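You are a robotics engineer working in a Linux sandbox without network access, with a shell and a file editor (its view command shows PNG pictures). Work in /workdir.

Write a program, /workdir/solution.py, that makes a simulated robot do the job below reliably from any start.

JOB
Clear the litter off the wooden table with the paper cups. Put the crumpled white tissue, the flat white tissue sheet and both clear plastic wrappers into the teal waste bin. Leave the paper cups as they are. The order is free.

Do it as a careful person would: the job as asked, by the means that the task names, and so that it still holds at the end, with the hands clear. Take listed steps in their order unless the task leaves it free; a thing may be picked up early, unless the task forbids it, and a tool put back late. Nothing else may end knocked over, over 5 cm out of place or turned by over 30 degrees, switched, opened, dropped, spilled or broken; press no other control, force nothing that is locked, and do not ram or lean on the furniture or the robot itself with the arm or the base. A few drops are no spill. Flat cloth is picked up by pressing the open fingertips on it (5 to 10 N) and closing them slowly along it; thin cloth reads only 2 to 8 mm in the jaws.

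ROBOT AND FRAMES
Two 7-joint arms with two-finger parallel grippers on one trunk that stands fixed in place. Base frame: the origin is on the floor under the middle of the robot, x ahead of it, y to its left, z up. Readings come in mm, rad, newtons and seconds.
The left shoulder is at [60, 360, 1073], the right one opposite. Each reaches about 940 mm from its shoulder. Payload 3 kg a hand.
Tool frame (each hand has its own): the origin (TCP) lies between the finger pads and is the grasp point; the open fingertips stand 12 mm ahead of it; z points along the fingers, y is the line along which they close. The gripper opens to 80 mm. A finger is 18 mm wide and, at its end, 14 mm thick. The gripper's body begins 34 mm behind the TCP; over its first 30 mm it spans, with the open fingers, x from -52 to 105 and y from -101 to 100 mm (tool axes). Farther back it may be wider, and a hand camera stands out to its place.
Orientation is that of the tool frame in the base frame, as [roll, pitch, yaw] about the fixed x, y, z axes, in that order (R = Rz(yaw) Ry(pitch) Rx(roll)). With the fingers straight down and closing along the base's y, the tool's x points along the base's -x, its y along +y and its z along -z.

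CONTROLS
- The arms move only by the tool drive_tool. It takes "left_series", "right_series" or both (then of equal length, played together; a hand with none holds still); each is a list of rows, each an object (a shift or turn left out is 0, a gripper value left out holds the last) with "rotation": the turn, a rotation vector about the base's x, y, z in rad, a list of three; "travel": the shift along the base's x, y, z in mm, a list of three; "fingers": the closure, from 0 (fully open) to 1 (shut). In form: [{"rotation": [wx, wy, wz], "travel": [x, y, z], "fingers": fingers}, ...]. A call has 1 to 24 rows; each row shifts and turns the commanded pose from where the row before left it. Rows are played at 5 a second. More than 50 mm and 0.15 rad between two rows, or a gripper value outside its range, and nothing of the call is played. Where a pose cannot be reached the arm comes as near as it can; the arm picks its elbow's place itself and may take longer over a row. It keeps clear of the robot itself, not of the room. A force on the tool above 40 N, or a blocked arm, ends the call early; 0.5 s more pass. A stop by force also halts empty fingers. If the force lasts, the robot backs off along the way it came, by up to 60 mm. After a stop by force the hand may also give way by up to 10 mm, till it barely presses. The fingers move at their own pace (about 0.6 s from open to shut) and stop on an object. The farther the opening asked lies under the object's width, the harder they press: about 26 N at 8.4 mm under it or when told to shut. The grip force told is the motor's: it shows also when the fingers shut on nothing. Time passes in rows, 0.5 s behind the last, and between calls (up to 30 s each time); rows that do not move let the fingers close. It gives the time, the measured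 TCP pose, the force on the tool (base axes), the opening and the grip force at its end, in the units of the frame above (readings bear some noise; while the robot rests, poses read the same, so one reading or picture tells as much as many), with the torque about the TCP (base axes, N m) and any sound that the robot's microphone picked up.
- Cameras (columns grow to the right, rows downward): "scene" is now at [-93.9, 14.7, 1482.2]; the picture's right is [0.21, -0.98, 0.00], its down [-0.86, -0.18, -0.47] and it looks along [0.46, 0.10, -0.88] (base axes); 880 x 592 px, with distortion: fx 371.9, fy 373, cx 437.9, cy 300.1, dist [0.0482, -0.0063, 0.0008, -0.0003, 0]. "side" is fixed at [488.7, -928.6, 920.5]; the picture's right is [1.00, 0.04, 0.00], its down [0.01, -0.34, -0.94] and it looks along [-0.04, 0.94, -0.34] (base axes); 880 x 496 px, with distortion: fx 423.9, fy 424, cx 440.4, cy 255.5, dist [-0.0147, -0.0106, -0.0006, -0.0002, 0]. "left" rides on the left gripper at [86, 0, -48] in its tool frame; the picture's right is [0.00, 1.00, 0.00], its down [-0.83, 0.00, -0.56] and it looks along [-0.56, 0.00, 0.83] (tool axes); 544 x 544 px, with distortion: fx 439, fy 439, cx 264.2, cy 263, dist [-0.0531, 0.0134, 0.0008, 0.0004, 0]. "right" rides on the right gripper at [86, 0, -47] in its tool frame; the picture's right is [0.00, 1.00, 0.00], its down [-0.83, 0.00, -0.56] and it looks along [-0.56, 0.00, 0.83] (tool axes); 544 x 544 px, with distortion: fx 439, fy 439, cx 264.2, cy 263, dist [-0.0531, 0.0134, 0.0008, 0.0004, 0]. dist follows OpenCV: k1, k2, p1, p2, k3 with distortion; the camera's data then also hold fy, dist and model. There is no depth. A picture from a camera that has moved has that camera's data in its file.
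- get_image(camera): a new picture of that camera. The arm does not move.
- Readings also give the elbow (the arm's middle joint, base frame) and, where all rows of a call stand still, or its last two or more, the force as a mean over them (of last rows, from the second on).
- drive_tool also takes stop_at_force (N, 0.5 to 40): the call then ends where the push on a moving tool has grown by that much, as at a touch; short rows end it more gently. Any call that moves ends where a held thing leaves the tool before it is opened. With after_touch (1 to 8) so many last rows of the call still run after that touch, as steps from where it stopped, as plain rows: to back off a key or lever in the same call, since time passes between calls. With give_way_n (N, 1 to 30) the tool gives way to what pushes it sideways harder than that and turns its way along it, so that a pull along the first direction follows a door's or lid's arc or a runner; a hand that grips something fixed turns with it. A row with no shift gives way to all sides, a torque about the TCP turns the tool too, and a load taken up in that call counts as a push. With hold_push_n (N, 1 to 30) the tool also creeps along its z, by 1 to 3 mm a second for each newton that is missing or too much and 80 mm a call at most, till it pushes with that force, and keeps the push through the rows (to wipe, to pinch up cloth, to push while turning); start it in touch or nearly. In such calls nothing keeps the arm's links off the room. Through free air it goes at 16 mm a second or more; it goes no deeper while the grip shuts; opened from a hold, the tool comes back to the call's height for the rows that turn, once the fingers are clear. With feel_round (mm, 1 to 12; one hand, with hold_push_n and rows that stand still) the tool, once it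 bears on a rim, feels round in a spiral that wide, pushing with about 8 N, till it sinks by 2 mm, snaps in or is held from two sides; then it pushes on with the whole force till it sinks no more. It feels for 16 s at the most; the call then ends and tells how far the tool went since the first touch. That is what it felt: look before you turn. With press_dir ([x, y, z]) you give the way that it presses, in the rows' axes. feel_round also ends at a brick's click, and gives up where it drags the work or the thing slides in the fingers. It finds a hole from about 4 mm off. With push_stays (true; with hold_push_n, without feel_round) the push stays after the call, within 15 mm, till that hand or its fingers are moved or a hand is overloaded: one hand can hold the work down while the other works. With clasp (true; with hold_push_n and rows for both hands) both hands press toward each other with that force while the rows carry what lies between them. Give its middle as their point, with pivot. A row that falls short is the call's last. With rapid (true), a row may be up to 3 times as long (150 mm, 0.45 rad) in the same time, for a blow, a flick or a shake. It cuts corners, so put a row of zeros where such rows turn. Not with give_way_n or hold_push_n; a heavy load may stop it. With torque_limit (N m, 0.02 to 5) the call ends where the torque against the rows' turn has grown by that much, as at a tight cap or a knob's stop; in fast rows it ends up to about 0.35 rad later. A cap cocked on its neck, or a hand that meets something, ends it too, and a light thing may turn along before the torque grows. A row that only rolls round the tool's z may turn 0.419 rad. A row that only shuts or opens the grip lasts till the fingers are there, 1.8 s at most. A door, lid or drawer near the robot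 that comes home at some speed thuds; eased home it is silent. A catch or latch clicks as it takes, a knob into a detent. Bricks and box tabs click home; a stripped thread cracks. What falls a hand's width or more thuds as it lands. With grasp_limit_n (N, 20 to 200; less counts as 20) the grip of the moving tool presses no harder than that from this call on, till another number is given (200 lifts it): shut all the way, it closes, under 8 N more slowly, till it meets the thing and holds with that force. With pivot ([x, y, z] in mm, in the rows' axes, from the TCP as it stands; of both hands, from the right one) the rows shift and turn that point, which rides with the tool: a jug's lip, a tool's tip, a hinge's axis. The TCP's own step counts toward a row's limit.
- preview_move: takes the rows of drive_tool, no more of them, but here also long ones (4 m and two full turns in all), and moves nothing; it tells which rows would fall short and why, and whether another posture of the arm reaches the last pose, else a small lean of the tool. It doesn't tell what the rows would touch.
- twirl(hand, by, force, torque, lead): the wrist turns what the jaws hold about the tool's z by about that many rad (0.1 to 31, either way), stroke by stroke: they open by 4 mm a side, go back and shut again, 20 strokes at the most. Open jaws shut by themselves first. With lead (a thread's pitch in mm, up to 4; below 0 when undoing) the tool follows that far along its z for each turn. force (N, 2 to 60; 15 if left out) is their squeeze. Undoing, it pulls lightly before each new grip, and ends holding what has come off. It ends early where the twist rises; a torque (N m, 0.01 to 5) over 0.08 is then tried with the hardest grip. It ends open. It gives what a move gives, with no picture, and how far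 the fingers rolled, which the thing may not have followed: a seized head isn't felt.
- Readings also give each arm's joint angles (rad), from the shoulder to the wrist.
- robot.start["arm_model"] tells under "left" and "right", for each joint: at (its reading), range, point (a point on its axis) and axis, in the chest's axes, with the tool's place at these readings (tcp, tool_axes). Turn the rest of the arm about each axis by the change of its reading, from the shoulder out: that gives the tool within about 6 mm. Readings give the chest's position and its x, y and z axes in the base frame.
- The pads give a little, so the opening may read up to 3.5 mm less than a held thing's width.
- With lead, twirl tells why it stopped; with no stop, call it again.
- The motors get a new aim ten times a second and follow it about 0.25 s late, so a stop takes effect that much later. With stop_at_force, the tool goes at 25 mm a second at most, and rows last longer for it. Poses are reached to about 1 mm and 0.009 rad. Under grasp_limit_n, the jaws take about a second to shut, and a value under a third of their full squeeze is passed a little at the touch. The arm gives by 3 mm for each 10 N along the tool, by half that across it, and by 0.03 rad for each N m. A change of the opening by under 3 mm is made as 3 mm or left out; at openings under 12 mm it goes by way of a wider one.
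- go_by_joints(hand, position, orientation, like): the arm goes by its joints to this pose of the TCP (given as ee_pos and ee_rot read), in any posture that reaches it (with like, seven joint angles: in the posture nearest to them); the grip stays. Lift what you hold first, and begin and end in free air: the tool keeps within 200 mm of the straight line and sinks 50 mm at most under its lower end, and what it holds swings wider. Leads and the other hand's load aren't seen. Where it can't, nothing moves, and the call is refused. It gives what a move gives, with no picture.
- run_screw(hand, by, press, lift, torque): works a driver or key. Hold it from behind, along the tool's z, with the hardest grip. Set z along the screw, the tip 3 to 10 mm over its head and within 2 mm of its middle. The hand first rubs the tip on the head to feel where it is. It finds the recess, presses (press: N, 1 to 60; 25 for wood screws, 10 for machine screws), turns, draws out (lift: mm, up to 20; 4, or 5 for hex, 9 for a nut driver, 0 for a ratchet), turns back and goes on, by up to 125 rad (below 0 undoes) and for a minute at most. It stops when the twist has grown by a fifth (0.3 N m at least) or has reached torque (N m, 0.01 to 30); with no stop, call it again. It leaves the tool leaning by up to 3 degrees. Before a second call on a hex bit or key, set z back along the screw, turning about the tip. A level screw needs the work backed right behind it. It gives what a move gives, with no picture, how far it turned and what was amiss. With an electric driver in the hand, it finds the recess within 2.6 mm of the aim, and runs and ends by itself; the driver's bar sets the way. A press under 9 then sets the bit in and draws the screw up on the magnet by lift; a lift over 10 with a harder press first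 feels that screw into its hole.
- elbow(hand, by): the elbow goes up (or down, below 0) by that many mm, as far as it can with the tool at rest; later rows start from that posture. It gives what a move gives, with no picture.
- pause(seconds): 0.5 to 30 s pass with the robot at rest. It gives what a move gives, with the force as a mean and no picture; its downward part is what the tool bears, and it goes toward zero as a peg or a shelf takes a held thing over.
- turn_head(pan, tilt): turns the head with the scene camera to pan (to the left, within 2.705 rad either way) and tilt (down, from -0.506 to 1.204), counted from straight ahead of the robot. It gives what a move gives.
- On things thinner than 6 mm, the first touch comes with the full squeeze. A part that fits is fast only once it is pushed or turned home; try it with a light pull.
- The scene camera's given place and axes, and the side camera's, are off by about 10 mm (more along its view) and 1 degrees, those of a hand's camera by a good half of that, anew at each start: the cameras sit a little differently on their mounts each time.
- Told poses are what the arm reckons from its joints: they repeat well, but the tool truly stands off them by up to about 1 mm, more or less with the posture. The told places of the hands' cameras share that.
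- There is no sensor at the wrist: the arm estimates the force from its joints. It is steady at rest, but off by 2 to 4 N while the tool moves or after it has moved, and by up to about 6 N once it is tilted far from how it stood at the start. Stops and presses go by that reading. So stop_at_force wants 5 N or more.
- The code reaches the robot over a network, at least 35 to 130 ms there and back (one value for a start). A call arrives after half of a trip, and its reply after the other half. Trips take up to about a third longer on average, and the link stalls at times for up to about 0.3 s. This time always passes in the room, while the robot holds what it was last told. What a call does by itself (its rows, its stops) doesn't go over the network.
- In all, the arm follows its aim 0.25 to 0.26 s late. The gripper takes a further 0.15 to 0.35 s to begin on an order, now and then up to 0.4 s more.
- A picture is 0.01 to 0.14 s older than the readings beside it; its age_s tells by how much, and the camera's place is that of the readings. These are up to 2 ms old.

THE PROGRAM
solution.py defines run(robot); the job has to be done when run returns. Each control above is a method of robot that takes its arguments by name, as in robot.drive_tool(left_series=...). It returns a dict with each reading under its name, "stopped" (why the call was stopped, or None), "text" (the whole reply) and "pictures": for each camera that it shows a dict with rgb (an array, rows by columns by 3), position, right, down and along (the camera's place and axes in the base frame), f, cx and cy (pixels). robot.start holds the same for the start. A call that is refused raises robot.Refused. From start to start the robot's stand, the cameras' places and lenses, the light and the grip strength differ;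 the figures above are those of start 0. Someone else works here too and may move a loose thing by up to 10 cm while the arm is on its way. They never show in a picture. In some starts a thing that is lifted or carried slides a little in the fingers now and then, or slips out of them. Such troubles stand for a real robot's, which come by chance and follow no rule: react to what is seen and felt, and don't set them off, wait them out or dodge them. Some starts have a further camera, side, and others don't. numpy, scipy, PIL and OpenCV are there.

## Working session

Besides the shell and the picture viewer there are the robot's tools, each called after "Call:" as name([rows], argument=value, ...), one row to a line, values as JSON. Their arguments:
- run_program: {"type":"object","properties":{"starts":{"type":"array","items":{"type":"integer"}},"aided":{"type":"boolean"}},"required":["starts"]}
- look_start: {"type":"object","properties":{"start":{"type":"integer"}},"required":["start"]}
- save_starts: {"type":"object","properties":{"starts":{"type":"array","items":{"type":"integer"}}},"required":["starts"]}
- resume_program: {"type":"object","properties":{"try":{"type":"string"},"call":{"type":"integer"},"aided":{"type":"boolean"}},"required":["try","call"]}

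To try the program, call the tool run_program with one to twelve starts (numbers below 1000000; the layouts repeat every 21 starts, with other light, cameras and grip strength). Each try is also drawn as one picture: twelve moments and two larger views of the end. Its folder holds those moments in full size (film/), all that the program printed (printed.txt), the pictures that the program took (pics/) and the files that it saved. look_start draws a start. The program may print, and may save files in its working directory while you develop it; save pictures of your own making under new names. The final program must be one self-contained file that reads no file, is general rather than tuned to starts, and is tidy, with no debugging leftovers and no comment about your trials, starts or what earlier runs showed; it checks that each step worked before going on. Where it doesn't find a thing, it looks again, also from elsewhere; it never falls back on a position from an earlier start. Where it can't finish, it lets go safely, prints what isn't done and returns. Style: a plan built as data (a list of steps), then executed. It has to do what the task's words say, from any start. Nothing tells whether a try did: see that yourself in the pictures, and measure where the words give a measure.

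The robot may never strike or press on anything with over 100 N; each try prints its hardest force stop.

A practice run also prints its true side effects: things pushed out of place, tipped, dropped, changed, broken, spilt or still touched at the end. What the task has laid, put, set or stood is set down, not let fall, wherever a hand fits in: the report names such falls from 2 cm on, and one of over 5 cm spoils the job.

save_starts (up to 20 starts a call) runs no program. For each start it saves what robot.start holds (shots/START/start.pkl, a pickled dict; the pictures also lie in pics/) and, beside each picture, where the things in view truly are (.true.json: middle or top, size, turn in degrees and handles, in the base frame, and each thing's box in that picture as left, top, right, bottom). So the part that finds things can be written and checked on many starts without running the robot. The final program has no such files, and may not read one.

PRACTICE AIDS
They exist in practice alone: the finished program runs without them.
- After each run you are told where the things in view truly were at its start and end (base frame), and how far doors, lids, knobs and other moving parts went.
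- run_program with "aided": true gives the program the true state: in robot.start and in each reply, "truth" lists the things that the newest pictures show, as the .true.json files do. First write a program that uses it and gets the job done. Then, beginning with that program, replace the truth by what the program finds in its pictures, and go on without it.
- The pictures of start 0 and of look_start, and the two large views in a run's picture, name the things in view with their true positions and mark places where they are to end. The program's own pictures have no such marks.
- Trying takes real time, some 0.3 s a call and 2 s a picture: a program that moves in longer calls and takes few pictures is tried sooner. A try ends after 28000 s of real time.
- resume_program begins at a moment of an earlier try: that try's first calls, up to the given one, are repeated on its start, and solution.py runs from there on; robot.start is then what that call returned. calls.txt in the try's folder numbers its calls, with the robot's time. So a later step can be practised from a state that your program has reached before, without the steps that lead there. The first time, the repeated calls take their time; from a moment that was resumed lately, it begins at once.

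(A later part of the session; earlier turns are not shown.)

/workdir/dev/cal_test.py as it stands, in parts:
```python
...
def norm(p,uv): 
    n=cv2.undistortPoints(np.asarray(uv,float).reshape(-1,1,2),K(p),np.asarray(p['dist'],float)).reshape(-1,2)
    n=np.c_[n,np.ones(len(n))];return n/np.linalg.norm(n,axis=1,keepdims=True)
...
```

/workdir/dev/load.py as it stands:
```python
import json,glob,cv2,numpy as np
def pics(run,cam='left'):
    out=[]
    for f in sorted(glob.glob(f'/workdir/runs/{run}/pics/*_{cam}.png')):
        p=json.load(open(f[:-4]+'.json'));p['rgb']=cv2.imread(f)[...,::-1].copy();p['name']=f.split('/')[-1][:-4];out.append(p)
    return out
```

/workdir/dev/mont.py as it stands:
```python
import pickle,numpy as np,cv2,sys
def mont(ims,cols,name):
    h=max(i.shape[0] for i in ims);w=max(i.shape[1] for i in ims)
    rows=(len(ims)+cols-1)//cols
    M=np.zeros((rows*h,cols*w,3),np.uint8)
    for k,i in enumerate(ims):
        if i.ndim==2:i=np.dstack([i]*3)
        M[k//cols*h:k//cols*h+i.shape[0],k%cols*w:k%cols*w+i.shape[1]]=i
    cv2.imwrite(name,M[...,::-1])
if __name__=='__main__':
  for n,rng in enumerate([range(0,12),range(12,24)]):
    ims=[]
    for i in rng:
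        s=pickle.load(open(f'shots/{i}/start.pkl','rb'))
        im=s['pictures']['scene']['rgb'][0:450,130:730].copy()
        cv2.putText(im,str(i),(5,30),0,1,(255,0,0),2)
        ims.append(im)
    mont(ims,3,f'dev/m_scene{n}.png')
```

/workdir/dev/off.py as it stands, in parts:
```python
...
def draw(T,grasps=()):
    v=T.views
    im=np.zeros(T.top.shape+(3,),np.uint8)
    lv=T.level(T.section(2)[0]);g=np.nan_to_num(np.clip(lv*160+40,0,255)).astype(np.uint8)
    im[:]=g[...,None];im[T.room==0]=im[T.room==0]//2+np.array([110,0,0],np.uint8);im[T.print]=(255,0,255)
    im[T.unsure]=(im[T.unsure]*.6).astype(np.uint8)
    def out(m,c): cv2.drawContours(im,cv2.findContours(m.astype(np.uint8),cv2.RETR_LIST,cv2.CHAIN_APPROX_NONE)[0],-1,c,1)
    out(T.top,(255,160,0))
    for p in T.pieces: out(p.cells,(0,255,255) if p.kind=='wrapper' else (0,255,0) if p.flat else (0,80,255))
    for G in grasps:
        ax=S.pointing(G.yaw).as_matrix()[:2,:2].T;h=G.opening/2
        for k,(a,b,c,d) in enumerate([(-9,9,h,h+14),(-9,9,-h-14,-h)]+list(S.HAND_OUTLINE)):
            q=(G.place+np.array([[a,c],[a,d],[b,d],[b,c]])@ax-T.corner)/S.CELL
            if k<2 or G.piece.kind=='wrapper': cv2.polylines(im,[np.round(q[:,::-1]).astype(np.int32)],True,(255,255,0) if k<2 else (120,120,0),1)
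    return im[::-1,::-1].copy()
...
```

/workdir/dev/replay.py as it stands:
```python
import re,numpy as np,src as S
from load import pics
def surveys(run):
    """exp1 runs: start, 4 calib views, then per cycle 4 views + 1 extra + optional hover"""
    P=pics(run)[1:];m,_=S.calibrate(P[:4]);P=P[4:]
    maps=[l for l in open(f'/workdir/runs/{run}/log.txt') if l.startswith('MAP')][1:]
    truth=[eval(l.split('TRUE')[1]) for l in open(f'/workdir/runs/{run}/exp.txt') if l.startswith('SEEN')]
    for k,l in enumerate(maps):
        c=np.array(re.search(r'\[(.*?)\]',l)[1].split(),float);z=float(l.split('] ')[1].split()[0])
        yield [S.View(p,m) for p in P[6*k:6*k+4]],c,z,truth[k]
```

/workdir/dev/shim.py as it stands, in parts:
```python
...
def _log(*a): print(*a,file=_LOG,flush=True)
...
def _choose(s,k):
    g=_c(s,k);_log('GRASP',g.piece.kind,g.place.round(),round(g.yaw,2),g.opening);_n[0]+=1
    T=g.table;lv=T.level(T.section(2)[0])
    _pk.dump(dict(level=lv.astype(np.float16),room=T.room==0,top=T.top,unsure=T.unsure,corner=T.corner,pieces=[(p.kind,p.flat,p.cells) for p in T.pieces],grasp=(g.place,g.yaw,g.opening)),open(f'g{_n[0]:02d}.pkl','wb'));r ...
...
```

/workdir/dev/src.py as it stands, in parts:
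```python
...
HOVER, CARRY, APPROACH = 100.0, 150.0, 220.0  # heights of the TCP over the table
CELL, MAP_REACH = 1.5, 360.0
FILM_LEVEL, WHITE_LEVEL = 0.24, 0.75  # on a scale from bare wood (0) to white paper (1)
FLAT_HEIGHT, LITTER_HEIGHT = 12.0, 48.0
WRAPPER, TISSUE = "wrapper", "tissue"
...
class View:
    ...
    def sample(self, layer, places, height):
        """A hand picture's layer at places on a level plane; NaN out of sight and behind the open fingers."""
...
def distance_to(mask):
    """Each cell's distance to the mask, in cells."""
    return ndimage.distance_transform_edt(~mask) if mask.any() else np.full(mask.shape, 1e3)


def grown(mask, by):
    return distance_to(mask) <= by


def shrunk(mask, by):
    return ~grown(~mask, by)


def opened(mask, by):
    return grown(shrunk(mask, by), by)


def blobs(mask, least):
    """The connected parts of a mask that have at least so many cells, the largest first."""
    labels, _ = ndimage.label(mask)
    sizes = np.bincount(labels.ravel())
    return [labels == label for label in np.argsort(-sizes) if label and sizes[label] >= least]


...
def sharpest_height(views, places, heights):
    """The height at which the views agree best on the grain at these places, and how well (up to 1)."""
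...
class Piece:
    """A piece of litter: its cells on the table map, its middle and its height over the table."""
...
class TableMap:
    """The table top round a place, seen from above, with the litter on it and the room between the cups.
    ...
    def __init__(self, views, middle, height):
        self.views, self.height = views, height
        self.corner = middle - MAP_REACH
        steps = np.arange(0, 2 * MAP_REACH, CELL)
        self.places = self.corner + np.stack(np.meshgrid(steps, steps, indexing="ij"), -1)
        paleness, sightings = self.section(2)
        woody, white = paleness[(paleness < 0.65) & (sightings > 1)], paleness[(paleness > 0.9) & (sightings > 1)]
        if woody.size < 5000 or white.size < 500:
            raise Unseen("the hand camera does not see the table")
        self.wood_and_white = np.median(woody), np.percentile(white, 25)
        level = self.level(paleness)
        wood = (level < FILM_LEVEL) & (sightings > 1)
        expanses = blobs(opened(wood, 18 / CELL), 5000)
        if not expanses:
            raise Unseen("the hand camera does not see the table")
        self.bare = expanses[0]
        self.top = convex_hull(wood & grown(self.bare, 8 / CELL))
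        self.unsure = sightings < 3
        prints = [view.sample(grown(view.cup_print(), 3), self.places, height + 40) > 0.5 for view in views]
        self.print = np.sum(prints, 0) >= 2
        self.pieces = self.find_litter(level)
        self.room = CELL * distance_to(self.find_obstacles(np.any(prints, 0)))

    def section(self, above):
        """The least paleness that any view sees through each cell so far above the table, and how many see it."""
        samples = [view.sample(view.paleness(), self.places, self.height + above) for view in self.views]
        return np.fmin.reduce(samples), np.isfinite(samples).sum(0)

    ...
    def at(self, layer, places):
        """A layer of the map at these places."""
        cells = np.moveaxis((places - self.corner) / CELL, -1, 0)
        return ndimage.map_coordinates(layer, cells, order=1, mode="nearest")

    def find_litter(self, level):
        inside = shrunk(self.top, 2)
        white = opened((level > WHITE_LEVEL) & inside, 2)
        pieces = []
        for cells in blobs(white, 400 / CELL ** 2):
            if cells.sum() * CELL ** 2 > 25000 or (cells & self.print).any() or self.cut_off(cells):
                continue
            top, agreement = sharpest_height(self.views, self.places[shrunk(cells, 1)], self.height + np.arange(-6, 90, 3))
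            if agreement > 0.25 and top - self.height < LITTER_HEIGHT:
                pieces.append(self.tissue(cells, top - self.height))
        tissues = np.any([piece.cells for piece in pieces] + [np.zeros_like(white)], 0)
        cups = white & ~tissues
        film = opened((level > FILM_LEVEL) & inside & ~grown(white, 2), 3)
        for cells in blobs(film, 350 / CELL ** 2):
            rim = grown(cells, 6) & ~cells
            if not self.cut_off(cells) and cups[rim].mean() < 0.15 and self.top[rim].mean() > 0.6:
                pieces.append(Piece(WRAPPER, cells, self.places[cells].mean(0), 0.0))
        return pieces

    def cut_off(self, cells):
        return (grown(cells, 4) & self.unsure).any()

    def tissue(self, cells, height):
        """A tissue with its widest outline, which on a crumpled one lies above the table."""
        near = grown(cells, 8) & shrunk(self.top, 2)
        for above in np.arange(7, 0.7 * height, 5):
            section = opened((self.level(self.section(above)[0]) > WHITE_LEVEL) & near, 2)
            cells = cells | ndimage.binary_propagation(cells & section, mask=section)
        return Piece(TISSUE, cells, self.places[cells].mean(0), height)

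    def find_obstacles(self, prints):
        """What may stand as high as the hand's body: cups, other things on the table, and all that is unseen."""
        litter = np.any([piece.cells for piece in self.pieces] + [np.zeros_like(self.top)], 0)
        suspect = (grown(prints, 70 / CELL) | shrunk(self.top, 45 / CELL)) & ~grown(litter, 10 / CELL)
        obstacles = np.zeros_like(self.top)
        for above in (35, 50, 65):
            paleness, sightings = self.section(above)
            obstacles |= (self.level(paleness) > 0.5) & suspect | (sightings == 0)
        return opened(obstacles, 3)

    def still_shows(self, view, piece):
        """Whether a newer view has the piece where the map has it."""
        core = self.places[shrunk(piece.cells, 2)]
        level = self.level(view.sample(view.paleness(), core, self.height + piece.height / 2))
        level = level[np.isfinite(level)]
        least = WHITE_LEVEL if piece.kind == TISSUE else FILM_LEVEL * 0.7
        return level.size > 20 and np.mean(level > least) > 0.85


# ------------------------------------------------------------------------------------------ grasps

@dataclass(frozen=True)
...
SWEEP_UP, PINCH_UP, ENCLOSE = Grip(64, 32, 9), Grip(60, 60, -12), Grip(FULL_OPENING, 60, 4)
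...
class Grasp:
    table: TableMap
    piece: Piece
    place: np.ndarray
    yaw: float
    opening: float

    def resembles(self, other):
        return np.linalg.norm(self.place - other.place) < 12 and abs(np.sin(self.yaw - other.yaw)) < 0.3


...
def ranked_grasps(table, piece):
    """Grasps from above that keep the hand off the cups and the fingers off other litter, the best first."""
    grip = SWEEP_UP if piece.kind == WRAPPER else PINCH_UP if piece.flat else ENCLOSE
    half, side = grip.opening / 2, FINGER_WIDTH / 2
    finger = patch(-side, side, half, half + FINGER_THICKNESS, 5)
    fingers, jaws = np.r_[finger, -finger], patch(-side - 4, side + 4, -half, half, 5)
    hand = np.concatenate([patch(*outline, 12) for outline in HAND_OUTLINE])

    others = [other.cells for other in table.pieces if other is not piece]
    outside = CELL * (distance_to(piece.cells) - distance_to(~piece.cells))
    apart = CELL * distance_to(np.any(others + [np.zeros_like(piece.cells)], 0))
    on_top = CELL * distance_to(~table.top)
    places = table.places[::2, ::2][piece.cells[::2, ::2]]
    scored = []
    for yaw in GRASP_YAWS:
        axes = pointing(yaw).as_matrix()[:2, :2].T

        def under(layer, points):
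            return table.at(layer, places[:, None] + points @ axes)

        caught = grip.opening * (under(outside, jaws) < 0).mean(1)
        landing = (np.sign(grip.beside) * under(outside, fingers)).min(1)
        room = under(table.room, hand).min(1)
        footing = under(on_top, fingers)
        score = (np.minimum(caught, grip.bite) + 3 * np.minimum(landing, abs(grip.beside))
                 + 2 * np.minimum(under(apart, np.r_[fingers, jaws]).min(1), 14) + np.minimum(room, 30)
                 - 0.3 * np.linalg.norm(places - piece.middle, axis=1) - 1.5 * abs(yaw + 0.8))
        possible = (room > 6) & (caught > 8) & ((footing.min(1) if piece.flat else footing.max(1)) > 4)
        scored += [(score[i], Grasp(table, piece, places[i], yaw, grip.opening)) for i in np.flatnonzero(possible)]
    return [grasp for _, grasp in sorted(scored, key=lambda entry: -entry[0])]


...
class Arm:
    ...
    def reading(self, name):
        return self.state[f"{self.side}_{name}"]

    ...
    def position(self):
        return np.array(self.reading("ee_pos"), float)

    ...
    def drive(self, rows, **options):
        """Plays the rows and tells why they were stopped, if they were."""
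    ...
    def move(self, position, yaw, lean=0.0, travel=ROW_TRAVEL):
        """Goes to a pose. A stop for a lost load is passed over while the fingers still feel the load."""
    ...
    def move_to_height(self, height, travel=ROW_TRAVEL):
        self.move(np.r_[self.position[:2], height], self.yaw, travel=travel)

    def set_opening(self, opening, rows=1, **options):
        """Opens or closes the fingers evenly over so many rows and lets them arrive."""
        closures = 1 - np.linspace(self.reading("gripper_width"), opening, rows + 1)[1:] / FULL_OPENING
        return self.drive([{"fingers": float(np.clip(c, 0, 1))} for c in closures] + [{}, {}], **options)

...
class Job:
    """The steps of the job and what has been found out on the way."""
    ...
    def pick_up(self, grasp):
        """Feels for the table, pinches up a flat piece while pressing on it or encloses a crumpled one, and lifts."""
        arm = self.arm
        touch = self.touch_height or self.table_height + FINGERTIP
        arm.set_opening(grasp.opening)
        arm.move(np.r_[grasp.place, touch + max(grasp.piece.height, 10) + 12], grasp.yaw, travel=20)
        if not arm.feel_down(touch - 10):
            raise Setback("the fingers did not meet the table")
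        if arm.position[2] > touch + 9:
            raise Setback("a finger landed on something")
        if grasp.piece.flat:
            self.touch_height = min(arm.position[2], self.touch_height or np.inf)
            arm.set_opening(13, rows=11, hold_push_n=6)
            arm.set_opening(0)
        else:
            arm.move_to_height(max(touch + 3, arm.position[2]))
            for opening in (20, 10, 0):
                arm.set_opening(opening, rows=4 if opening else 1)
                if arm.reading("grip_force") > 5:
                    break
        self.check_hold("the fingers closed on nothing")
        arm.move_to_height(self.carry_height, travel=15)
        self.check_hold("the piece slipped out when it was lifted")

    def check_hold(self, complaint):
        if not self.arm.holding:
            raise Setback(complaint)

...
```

View /workdir/dev/o.png

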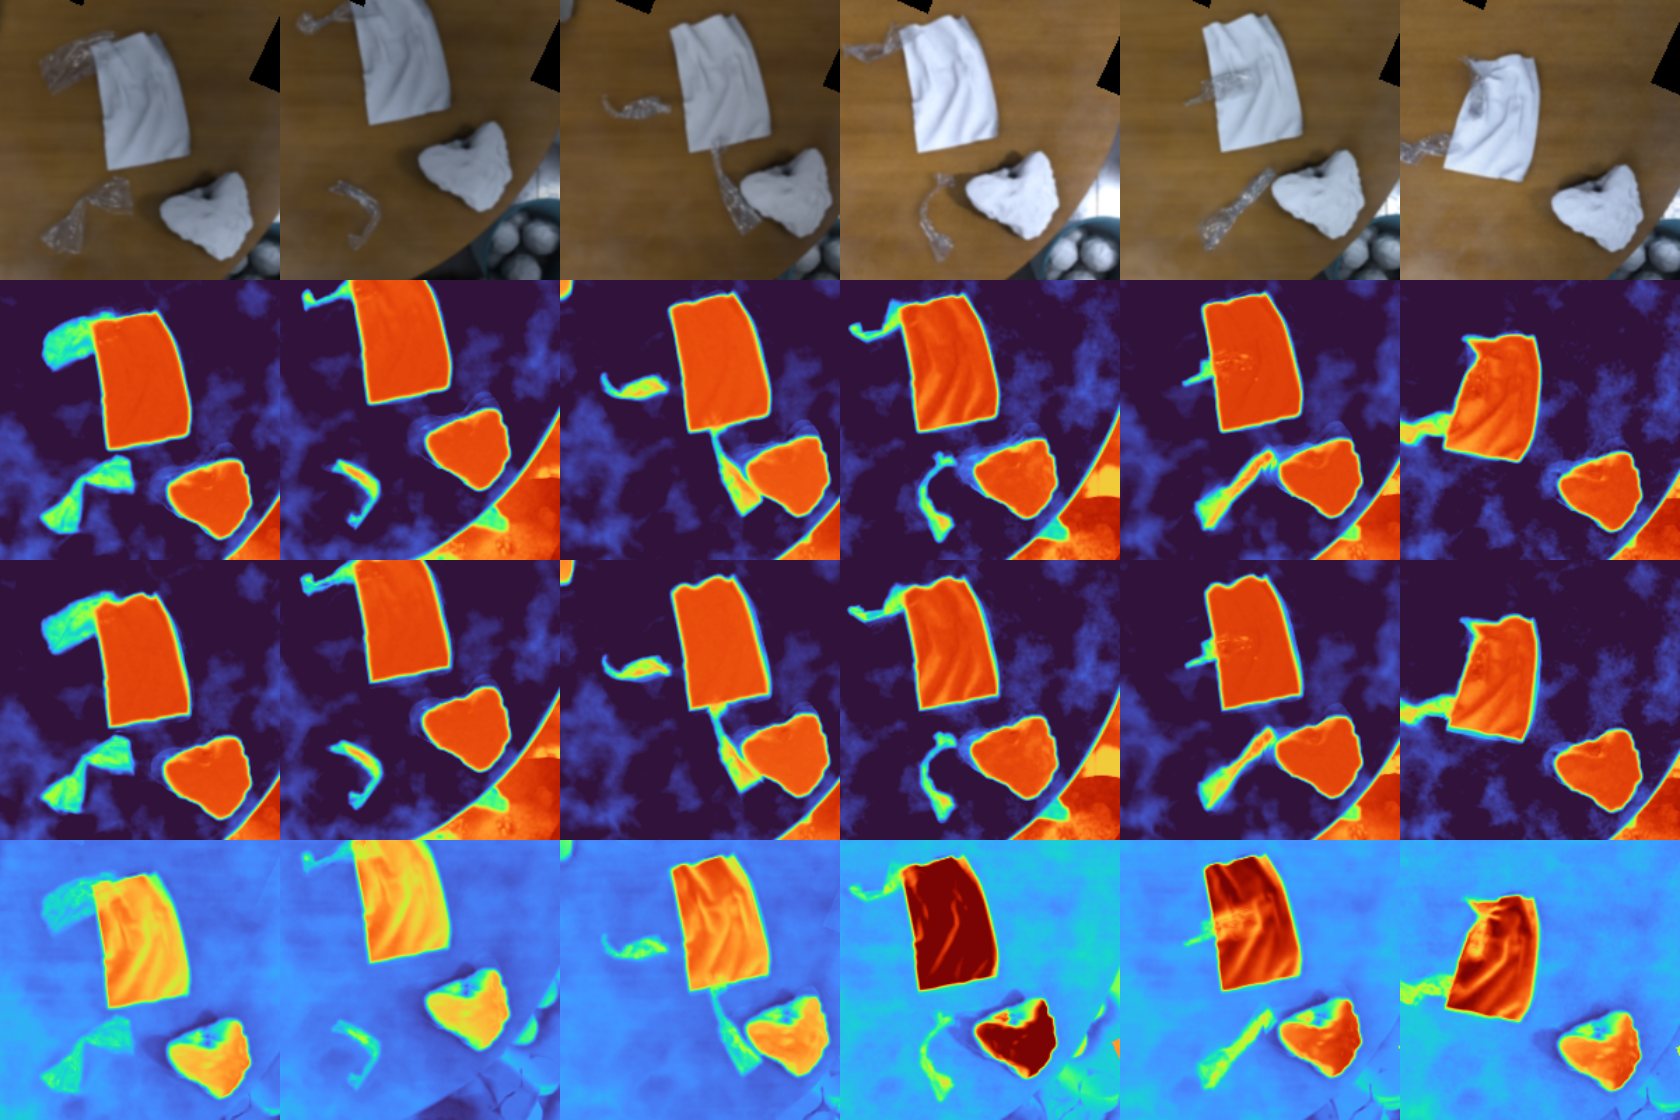

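```bash
cd /workdir/dev; grep SEEN ../runs/011_start50/exp.txt | grep -o "TRUE.*" | cut -c1-120 | sed -n '8,14p'; grep GRASP ../runs/011_start50/log.txt | tail -3; python - <<'E'
s=open('src.py').read()
def rep(a,b):
    global s
    assert s.count(a)==1,(s.count(a),a)
    s=s.replace(a,b)
def between(a,b,new):
    global s
    i=s.index(a);j=s.index(b,i) if b else len(s)
    s=s[:i]+new+s[j:]
rep("paleness, sightings = self.section(2)","paleness, sightings = self.section(4)")
rep("self.wood_and_white = np.median(woody), np.percentile(white, 25)","self.wood_and_white = np.median(woody), min(np.percentile(white, 25), 1.12)")
between("    def find_litter(","    def cut_off",'''    def find_litter(self, level):
        """Tissues are broad, white and low; wrappers are what else veils the wood, away from the cups."""
        inside = shrunk(self.top, 3 / CELL)
        white = (level > WHITE_LEVEL) & inside
        white = ndimage.binary_propagation(opened(white, 8 / CELL), mask=white & grown(opened(white, 8 / CELL), 9 / CELL))
        pieces = []
        for cells in blobs(white, 400 / CELL ** 2):
            if cells.sum() * CELL ** 2 > 25000 or (cells & self.print).any() or self.cut_off(cells):
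                continue
            top, agreement = sharpest_height(self.views, self.places[cells], self.height + np.arange(-6, 90, 3))
            if agreement > 0.25 and top - self.height < LITTER_HEIGHT:
                pieces.append(self.tissue(cells, top - self.height))
        tissues = self.cells_of(pieces)
        near_cups = grown(white & ~tissues | self.print, 12 / CELL)
        film = opened((level > FILM_LEVEL) & inside & ~grown(white | tissues, 4 / CELL), 2 / CELL)
        for cells in blobs(film, 150 / CELL ** 2):
            distinct = np.percentile(level[cells], 75) > 1.5 * FILM_LEVEL
            on_table = self.top[grown(cells, 9 / CELL)].mean() > 0.8
            if distinct and on_table and near_cups[cells].mean() < 0.3 and not self.cut_off(cells):
                pieces.append(Piece(WRAPPER, cells, self.places[cells].mean(0), 0.0))
        return pieces

    def cells_of(self, pieces):
        return np.any([np.zeros_like(self.top)] + [piece.cells for piece in pieces], 0)

''')
rep("""        litter = np.any([piece.cells for piece in self.pieces] + [np.zeros_like(self.top)], 0)
        suspect = (grown(prints, 70 / CELL) | shrunk(self.top, 45 / CELL)) & ~grown(litter, 10 / CELL)
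""","""        suspect = (grown(prints, 70 / CELL) | shrunk(self.top, 45 / CELL)) & ~grown(self.cells_of(self.pieces), 10 / CELL)
""")
between("    def still_shows(","# ------------------------------------------------------------------------------------------ grasps",'''    def still_shows(self, view, piece):
        """Whether a newer, closer view has the piece where the map has it, give or take a few mm."""
        paleness = cv2.dilate(view.paleness(), np.ones((11, 11), np.uint8))
        samples = [view.sample(paleness, self.places[piece.cells], self.height + piece.height / 2 + above)
                   for above in (0, 5, 10)]
        level = self.level(np.fmax.reduce(samples))
        level = level[np.isfinite(level)]
        return level.size > 20 and np.mean(level > (WHITE_LEVEL if piece.kind == TISSUE else FILM_LEVEL)) > 0.88


''')
rep("""    others = [other.cells for other in table.pieces if other is not piece]
""","")
rep("np.any(others + [np.zeros_like(piece.cells)], 0))","table.cells_of(other for other in table.pieces if other is not piece))")
rep("(caught > 8)","(caught > 4)")
rep('''        """Feels for the table, pinches up a flat piece while pressing on it or encloses a crumpled one, and lifts."""''','''        """Feels for the table, closes the fingers in the way that suits the piece, and lifts it."""''')
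between("        if grasp.piece.flat:\n            self.touch_height",'        self.check_hold("the fingers closed on nothing")','''        self.touch_height = min(arm.position[2], self.touch_height or np.inf)
        if grasp.grip.press:
            options = {"hold_push_n": grasp.grip.press}
        else:
            options = {}
            arm.drive([{"travel": [0.0, 0.0, grasp.grip.hover]}])
        for opening in grasp.grip.stages:
            arm.set_opening(opening, rows=int((arm.reading("gripper_width") - opening) / 5) + 1 if opening else 1, **options)
            options = {}
            if not grasp.piece.flat and arm.reading("grip_force") > 5:
                break
''')
open('src.py','w').write(s)
E
cat > t3.py <<'E'
from replay import *
from off import draw
from mont import mont
from multiprocessing import Pool
def f(run):
    o=[]
    for k,(V,c,z,t) in enumerate(surveys(run)):
        T=S.TableMap(V,c,z)
        W=[np.array(x[1][:2]) for x in t if x[0]=='cl' and x[1][2]>600];TT=[np.array(x[1][:2]) for x in t if x[0]!='cl']
        d=lambda p,q:np.linalg.norm(T.places[p.cells]-q,axis=1).min()
        miss=[w.tolist() for w in W if not any(p.kind=='wrapper' and d(p,w)<25 for p in T.pieces)]+[('T',w.tolist()) for w in TT if not any(p.kind=='tissue' and d(p,w)<5 for p in T.pieces)]
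        false=[(p.kind,p.middle.round().tolist(),int(p.cells.sum()*2.25)) for p in T.pieces if not any(d(p,w)<(45 if p.kind=='wrapper' else 5) for w in (W if p.kind=='wrapper' else TT))]
        o.append((run,k,miss,false,draw(T)[90:390,90:390] if miss or false else None))
    return o
if __name__=='__main__':
    R=sum(Pool(6).map(f,[f'011_start{s}' for s in (47,50,51,52,53,54)]),[])
    bad=[r for r in R if r[4] is not None];print(len(R),len(bad))
    for r in bad: print(*r[:4])
    if bad: mont([r[4] for r in bad][:12],6,'o.png')
E
sed -i 's/\[np.zeros_like(self.top)\] + \[piece.cells for piece in pieces\]/[np.zeros_like(self.top), *(piece.cells for piece in pieces)]/' src.py; python t3.py
```

```text
TRUE [('cr', [528, 72, 726]), ('cl', [541, 158, 718]), ('ti', [639, 139, 714]), ('cl', [670, 209, 719])]
TRUE [('cr', [528, 72, 726]), ('cl', [541, 158, 718]), ('ti', [639, 139, 714]), ('cl', [677, 218, 719])]
TRUE [('cr', [534, 59, 726]), ('cl', [525, 165, 716]), ('ti', [639, 139, 714]), ('cl', [677, 218, 719])]
TRUE [('cr', [534, 59, 726]), ('cl', [527, 161, 720]), ('ti', [639, 139, 714]), ('cl', [677, 218, 719])]
TRUE [('cr', [534, 59, 726]), ('cl', [524, 131, 720]), ('ti', [639, 139, 714]), ('cl', [677, 218, 719])]
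TRUE [('cr', [530, 57, 726]), ('cl', [503, 105, 720]), ('ti', [639, 139, 714]), ('cl', [677, 218, 719])]
TRUE [('cr', [530, 57, 726]), ('cl', [504, 98, 720]), ('ti', [639, 139, 714]), ('cl', [677, 218, 719])]
70 2
011_start51 10 [] [('tissue', [505.0, 66.0], 405)]
011_start54 11 [[591, 267], [657, 205]] []
```

View /workdir/dev/o.png

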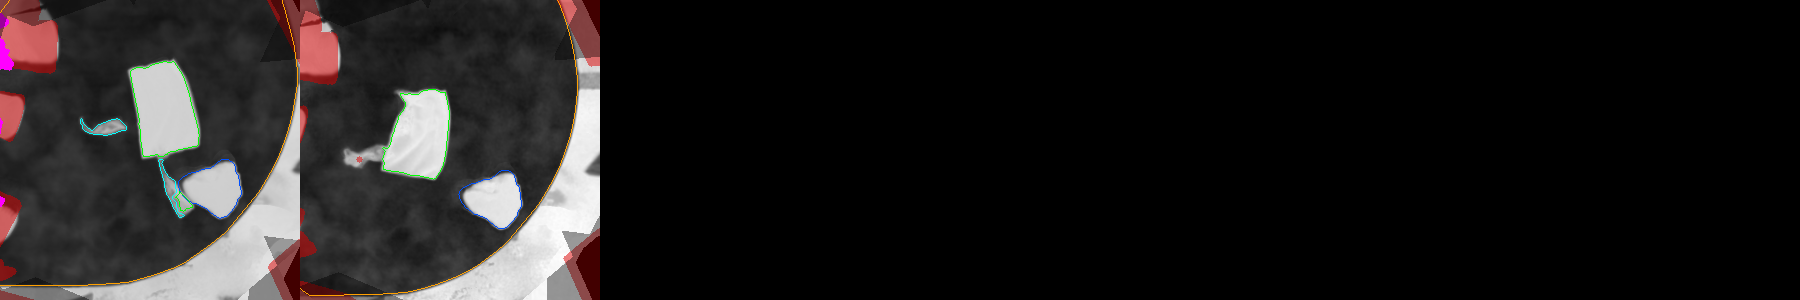

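```bash
cd /workdir/dev; python - <<'E'
s=open('src.py').read()
def rep(a,b):
    global s
    assert s.count(a)==1,(s.count(a),a)
    s=s.replace(a,b)
def between(a,b,new):
    global s
    i=s.index(a);j=s.index(b,i) if b else len(s)
    s=s[:i]+new+s[j:]
between("        white = (level > WHITE_LEVEL) & inside\n","            if cells.sum() * CELL ** 2 > 25000",'''        pale = (level > WHITE_LEVEL) & inside
        broad = opened(pale, 8 / CELL)
        white, pieces = np.zeros_like(pale), []
        for cells in blobs(ndimage.binary_propagation(broad, mask=pale & grown(broad, 9 / CELL)), 750 / CELL ** 2):
            white |= cells
''')
rep("    yaw: float\n    opening: float\n","    yaw: float\n    grip: Grip\n")
rep("Grasp(table, piece, places[i], yaw, grip.opening)","Grasp(table, piece, places[i], yaw, grip)")
s=s.replace("grasp.opening","grasp.grip.opening")
between("        if grasp.grip.press:",'        self.check_hold("the fingers closed on nothing")','''        self.close_fingers(grasp.grip)
''')
rep("    def check_hold(self",'''    def close_fingers(self, grip):
        """A crumpled tissue is squeezed only until it resists. A flat one is pinched up under a light push;
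        film is swept together without one, so that it does not jam under the fingertips."""
        arm = self.arm
        if grip is ENCLOSE:
            arm.move_to_height(arm.position[2] + 3)
            for opening, rows in ((20, 4), (10, 2), (0, 1)):
                arm.set_opening(opening, rows)
                if arm.reading("grip_force") > 5:
                    break
        else:
            arm.set_opening(13, rows=11, **({"hold_push_n": 6} if grip is PINCH_UP else {}))
            arm.set_opening(0)

    def check_hold(self''')
open('src.py','w').write(s)
for f in('shim.py','off.py'):
    h=open(f).read().replace('g.opening','g.grip.opening').replace('G.opening','G.grip.opening');open(f,'w').write(h)
E
python t3.py; cat > faults.py <<'E'

_rng=[None];_cnt=Counter()
_bp=Job.bin_piece;_cb=Job.carry_to_bin
def _name(g): return g.piece.kind if g.piece.flat else 'wad'
def _bin_piece(s,g):
    if _rng[0] is None: _rng[0]=np.random.default_rng(int(abs(s.robot.start['left_ee_pos'][0])*10))
    r=_rng[0];key=(g.piece.kind,s.binned[g.piece.kind]);_cnt[key]+=1
    s.fault=r.choice(['move','lift','carry','bin']) if _cnt[key]==1 else None
    _log('FAULT',key,s.fault)
    if s.fault=='move':
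        a=s.arm
        for above in (APPROACH,HOVER): a.move(np.r_[g.place,s.table_height+above],g.yaw)
        s.pick_up(g)
        for _ in range(200):
            t=r.uniform(0,6.3);q=g.place+r.uniform(50,100)*np.array([np.cos(t),np.sin(t)])
            if g.table.at(g.table.room,q[None])[0]>110 and g.table.at(CELL*distance_to(~g.table.top),q[None])[0]>55: break
        a.move(np.r_[q,s.carry_height],g.yaw)
        try: a.move_to_height(s.table_height+30,travel=15)
        except Setback as e: _log('inj',e)
        a.set_opening(80,rows=3);a.move_to_height(s.table_height+APPROACH)
    return _bp(s,g)
def _carry(s,table):
    a=s.arm;r=_rng[0]
    if s.fault in('lift','carry'):
        if s.fault=='carry':
            p=a.position[:2];d=s.rim.middle-p;d/=np.linalg.norm(d);on=CELL*distance_to(~table.top)
            ok=[t for t in range(0,300,10) if table.at(on,(p+d*t)[None])[0]>45] or [0]
            a.move(np.r_[p+d*r.choice(ok),s.carry_height],a.yaw)
        a.set_opening(70);a.set_opening(0)
    if s.fault=='bin':
        t=r.uniform(0,6.3);s.rim.middle=s.rim.middle+100*np.array([np.cos(t),np.sin(t)])
    return _cb(s,table)
Job.bin_piece=_bin_piece;Job.carry_to_bin=_carry
E
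cat src.py shim.py faults.py > ../solution.py
```

```text
70 1
011_start54 11 [[657, 205]] []
```

Call:
run_program(starts=[55,56,57,58,59,63], aided=true)

```text
start 55: the program ran to its end; ended at 399 s after 278 calls; force stops 0; side effects: none; picture: runs/012_start55/film.png
truly, at the start (base frame, mm): crumpled tissue middle [528.0, 72.0, 726.0]; teal waste bin middle [345.0, -172.0, 165.0], turned -90.0 degrees; clear plastic wrapper middle [542.0, 212.0, 715.0], its own corners [[497.0, 254.0, 724.0], [480.0, 212.0, 711.0], [578.0, 163.0, 718.0], [602.0, 202.0, 716.0]], 79% lying open; tissue sheet middle [651.0, 145.0, 714.0], its own corners [[576.0, 180.0, 711.0], [593.0, 94.0, 722.0], [721.0, 131.0, 720.0], [710.0, 198.0, 710.0]], 90% lying open; clear plastic wrapper middle [695.0, 210.0, 719.0], its own corners [[687.0, 253.0, 726.0], [654.0, 237.0, 725.0], [700.0, 160.0, 722.0], [721.0, 176.0, 713.0]], 73% lying open; paper cup middle [493.0, 414.0, 743.0], turned 153.0 degrees; paper cup middle [495.0, 418.0, 742.0], turned 153.0 degrees; paper cup middle [498.0, 423.0, 742.0], turned 153.0 degrees; paper cup middle [501.0, 428.0, 741.0], turned 153.0 degrees; paper cup middle [646.0, 404.0, 741.0], turned -22.0 degrees; paper cup middle [548.0, 532.0, 758.0], turned -56.0 degrees; paper cup middle [548.0, 532.0, 753.0], turned -56.0 degrees; paper cup middle [741.0, 349.0, 743.0], turned 9.0 degrees; paper cup middle [741.0, 355.0, 743.0], turned 144.0 degrees; paper cup middle [655.0, 488.0, 742.0], turned -117.0 degrees; paper cup middle [741.0, 360.0, 742.0], turned 144.0 degrees
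truly, at the end (base frame, mm): 
Done: move the arms out of the head camera's way.
Done: find the table with the cups.
Done: measure the table.
Done: find the bin.
Done: put both wrappers into the bin.
Done: put the crumpled and the flat tissue into the bin.
Done: make sure that no litter is left on the table.
Done: make sure that nothing hangs on the bin's rim.
Done: draw the hand back.

start 56: the program ran to its end; ended at 411 s after 277 calls; force stops 0; side effects: none; picture: runs/012_start56/film.png
truly, at the start (base frame, mm): crumpled tissue middle [528.0, 73.0, 726.0]; teal waste bin middle [345.0, -172.0, 165.0], turned -90.0 degrees; clear plastic wrapper middle [541.0, 212.0, 715.0], its own corners [[497.0, 254.0, 724.0], [480.0, 212.0, 711.0], [578.0, 163.0, 718.0], [602.0, 202.0, 716.0]], 79% lying open; tissue sheet middle [651.0, 145.0, 714.0], its own corners [[576.0, 180.0, 711.0], [593.0, 95.0, 722.0], [721.0, 131.0, 720.0], [710.0, 198.0, 710.0]], 90% lying open; clear plastic wrapper middle [695.0, 210.0, 719.0], its own corners [[687.0, 253.0, 726.0], [654.0, 238.0, 725.0], [700.0, 160.0, 722.0], [721.0, 176.0, 713.0]], 73% lying open; paper cup middle [493.0, 414.0, 743.0], turned 153.0 degrees; paper cup middle [495.0, 418.0, 742.0], turned 153.0 degrees; paper cup middle [498.0, 423.0, 742.0], turned 153.0 degrees; paper cup middle [501.0, 428.0, 741.0], turned 153.0 degrees; paper cup middle [646.0, 404.0, 741.0], turned -22.0 degrees; paper cup middle [548.0, 532.0, 758.0], turned -56.0 degrees; paper cup middle [548.0, 532.0, 753.0], turned -56.0 degrees; paper cup middle [655.0, 488.0, 742.0], turned -117.0 degrees; paper cup middle [663.0, 484.0, 742.0], turned 80.0 degrees; paper cup middle [671.0, 481.0,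 741.0], turned -145.0 degrees; paper cup middle [680.0, 554.0, 795.0], turned -175.0 degrees
truly, at the end (base frame, mm): 
Done: move the arms out of the head camera's way.
Done: find the table with the cups.
Done: measure the table.
Done: find the bin.
Setback (put both wrappers into the bin): the piece no longer lies where it was seen.
Setback (put both wrappers into the bin): the piece no longer lies where it was seen.
Done: put both wrappers into the bin.
Setback (put the crumpled and the flat tissue into the bin): the piece no longer lies where it was seen.
Done: put the crumpled and the flat tissue into the bin.
Done: make sure that no litter is left on the table.
Done: make sure that nothing hangs on the bin's rim.
Done: draw the hand back.

start 57: the program ran to its end; ended at 349 s after 247 calls; force stops 0; side effects: none; picture: runs/012_start57/film.png
truly, at the start (base frame, mm): crumpled tissue middle [528.0, 73.0, 726.0]; teal waste bin middle [345.0, -172.0, 165.0], turned -90.0 degrees; clear plastic wrapper middle [541.0, 212.0, 715.0], its own corners [[497.0, 254.0, 724.0], [480.0, 212.0, 711.0], [578.0, 163.0, 718.0], [602.0, 202.0, 716.0]], 79% lying open; tissue sheet middle [651.0, 145.0, 714.0], its own corners [[576.0, 180.0, 711.0], [593.0, 95.0, 722.0], [721.0, 131.0, 720.0], [710.0, 198.0, 710.0]], 90% lying open; clear plastic wrapper middle [695.0, 210.0, 719.0], its own corners [[687.0, 253.0, 726.0], [654.0, 238.0, 725.0], [700.0, 160.0, 722.0], [721.0, 176.0, 713.0]], 73% lying open; paper cup middle [493.0, 414.0, 743.0], turned 153.0 degrees; paper cup middle [495.0, 418.0, 742.0], turned 153.0 degrees; paper cup middle [498.0, 423.0, 742.0], turned 153.0 degrees; paper cup middle [501.0, 428.0, 741.0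], turned 153.0 degrees; paper cup middle [646.0, 404.0, 741.0], turned -22.0 degrees; paper cup middle [548.0, 532.0, 758.0], turned -56.0 degrees; paper cup middle [548.0, 532.0, 753.0], turned -56.0 degrees; paper cup middle [655.0, 488.0, 742.0], turned -117.0 degrees; paper cup middle [680.0, 554.0, 795.0], turned -175.0 degrees; paper cup middle [663.0, 484.0, 742.0], turned 80.0 degrees; paper cup middle [671.0, 481.0, 741.0], turned -145.0 degrees
truly, at the end (base frame, mm): 
Done: move the arms out of the head camera's way.
Done: find the table with the cups.
Done: measure the table.
Done: find the bin.
Setback (put both wrappers into the bin): the piece no longer lies where it was seen.
Done: put both wrappers into the bin.
Setback (put the crumpled and the flat tissue into the bin): the piece no longer lies where it was seen.
Done: put the crumpled and the flat tissue into the bin.
Done: make sure that no litter is left on the table.
Done: make sure that nothing hangs on the bin's rim.
Done: draw the hand back.

start 58: the program ran to its end; ended at 535 s after 355 calls; force stops 1, the hardest at 40 N; side effects: none; picture: runs/012_start58/film.png
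truly, at the start (base frame, mm): crumpled tissue middle [528.0, 72.0, 726.0]; teal waste bin middle [345.0, -172.0, 165.0], turned -90.0 degrees; clear plastic wrapper middle [542.0, 212.0, 715.0], its own corners [[497.0, 254.0, 724.0], [480.0, 212.0, 711.0], [578.0, 163.0, 718.0], [602.0, 202.0, 716.0]], 79% lying open; tissue sheet middle [651.0, 145.0, 714.0], its own corners [[576.0, 180.0, 711.0], [593.0, 94.0, 722.0], [721.0, 131.0, 720.0], [710.0, 198.0, 710.0]], 90% lying open; clear plastic wrapper middle [695.0, 210.0, 719.0], its own corners [[687.0, 253.0, 726.0], [654.0, 237.0, 725.0], [700.0, 160.0, 722.0], [721.0, 176.0, 713.0]], 73% lying open; paper cup middle [493.0, 414.0, 743.0], turned 153.0 degrees; paper cup middle [495.0, 418.0, 742.0], turned 153.0 degrees; paper cup middle [498.0, 423.0, 742.0], turned 153.0 degrees; paper cup middle [501.0, 428.0, 741.0], turned 153.0 degrees; paper cup middle [548.0, 532.0, 758.0], turned -56.0 degrees; paper cup middle [548.0, 532.0, 753.0], turned -56.0 degrees; paper cup middle [646.0, 404.0, 741.0], turned -22.0 degrees; paper cup middle [655.0, 488.0, 742.0], turned -117.0 degrees; paper cup middle [663.0, 484.0, 742.0], turned 80.0 degrees; paper cup middle [672.0, 481.0, 741.0], turned -145.0 degrees; paper cup middle [680.0, 554.0, 795.0], turned -175.0 degrees
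truly, at the end (base frame, mm): 
Done: move the arms out of the head camera's way.
Done: find the table with the cups.
Done: measure the table.
Done: find the bin.
Setback (put both wrappers into the bin): the piece no longer lies where it was seen.
Done: put both wrappers into the bin.
Done: put the crumpled and the flat tissue into the bin.
Setback (make sure that no litter is left on the table): the piece no longer lies where it was seen.
Done: make sure that no litter is left on the table.
Done: make sure that nothing hangs on the bin's rim.
Done: draw the hand back.

start 59: the program ran to its end; ended at 462 s after 317 calls; force stops 0; side effects: none; picture: runs/012_start59/film.png
truly, at the start (base frame, mm): crumpled tissue middle [528.0, 73.0, 726.0]; teal waste bin middle [345.0, -172.0, 165.0], turned -90.0 degrees; clear plastic wrapper middle [541.0, 212.0, 715.0], its own corners [[497.0, 254.0, 724.0], [480.0, 212.0, 711.0], [578.0, 163.0, 718.0], [602.0, 202.0, 716.0]], 79% lying open; tissue sheet middle [651.0, 145.0, 714.0], its own corners [[576.0, 180.0, 711.0], [593.0, 95.0, 722.0], [721.0, 131.0, 720.0], [710.0, 198.0, 710.0]], 90% lying open; clear plastic wrapper middle [695.0, 210.0, 719.0], its own corners [[687.0, 253.0, 726.0], [654.0, 238.0, 725.0], [700.0, 160.0, 722.0], [721.0, 176.0, 713.0]], 73% lying open; paper cup middle [646.0, 404.0, 741.0], turned -22.0 degrees; paper cup middle [493.0, 414.0, 743.0], turned 153.0 degrees; paper cup middle [495.0, 418.0, 742.0], turned 153.0 degrees; paper cup middle [498.0, 423.0, 742.0], turned 153.0 degrees; paper cup middle [501.0, 428.0, 741.0], turned 153.0 degrees; paper cup middle [741.0, 349.0, 743.0], turned 9.0 degrees; paper cup middle [741.0, 355.0, 743.0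], turned 144.0 degrees; paper cup middle [741.0, 360.0, 742.0], turned 144.0 degrees; paper cup middle [741.0, 366.0, 742.0], turned 32.0 degrees; paper cup middle [741.0, 371.0, 741.0], turned 9.0 degrees; paper cup middle [655.0, 488.0, 742.0], turned -117.0 degrees
truly, at the end (base frame, mm): 
Done: move the arms out of the head camera's way.
Done: find the table with the cups.
Done: measure the table.
Done: find the bin.
Setback (put both wrappers into the bin): the piece no longer lies where it was seen.
Done: put both wrappers into the bin.
Setback (put the crumpled and the flat tissue into the bin): the piece no longer lies where it was seen.
Setback (put the crumpled and the flat tissue into the bin): a finger landed on something.
Setback (put the crumpled and the flat tissue into the bin): a finger landed on something.
Setback (put the crumpled and the flat tissue into the bin): the piece no longer lies where it was seen.
Done: put the crumpled and the flat tissue into the bin.
Done: make sure that no litter is left on the table.
Done: make sure that nothing hangs on the bin's rim.
Done: draw the hand back.

start 63: the program ran to its end; ended at 380 s after 265 calls; force stops 0; side effects: none; picture: runs/012_start63/film.png
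truly, at the start (base frame, mm): crumpled tissue middle [578.0, 72.0, 726.0]; teal waste bin middle [395.0, -172.0, 165.0], turned -90.0 degrees; clear plastic wrapper middle [592.0, 212.0, 715.0], its own corners [[547.0, 254.0, 724.0], [530.0, 212.0, 711.0], [628.0, 163.0, 718.0], [652.0, 202.0, 716.0]], 79% lying open; tissue sheet middle [701.0, 145.0, 714.0], its own corners [[626.0, 180.0, 711.0], [643.0, 94.0, 722.0], [771.0, 131.0, 720.0], [760.0, 198.0, 710.0]], 90% lying open; clear plastic wrapper middle [745.0, 210.0, 719.0], its own corners [[737.0, 253.0, 726.0], [704.0, 237.0, 725.0], [750.0, 160.0, 722.0], [771.0, 176.0, 713.0]], 73% lying open; paper cup middle [543.0, 414.0, 743.0], turned 153.0 degrees; paper cup middle [545.0, 418.0, 742.0], turned 153.0 degrees; paper cup middle [548.0, 423.0, 742.0], turned 153.0 degrees; paper cup middle [551.0, 428.0, 741.0], turned 153.0 degrees; paper cup middle [696.0, 404.0, 741.0], turned -22.0 degrees; paper cup middle [598.0, 532.0, 758.0], turned -56.0 degrees; paper cup middle [598.0, 532.0, 753.0], turned -56.0 degrees; paper cup middle [705.0, 488.0, 742.0], turned -117.0 degrees; paper cup middle [713.0, 484.0, 742.0], turned 80.0 degrees; paper cup middle [722.0, 481.0, 741.0], turned -145.0 degrees; paper cup middle [791.0, 349.0, 743.0], turned 9.0 degrees
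truly, at the end (base frame, mm): 
Done: move the arms out of the head camera's way.
Done: find the table with the cups.
Done: measure the table.
Done: find the bin.
Setback (put both wrappers into the bin): the piece no longer lies where it was seen.
Done: put both wrappers into the bin.
Done: put the crumpled and the flat tissue into the bin.
Done: make sure that no litter is left on the table.
Done: make sure that nothing hangs on the bin's rim.
Done: draw the hand back.
```

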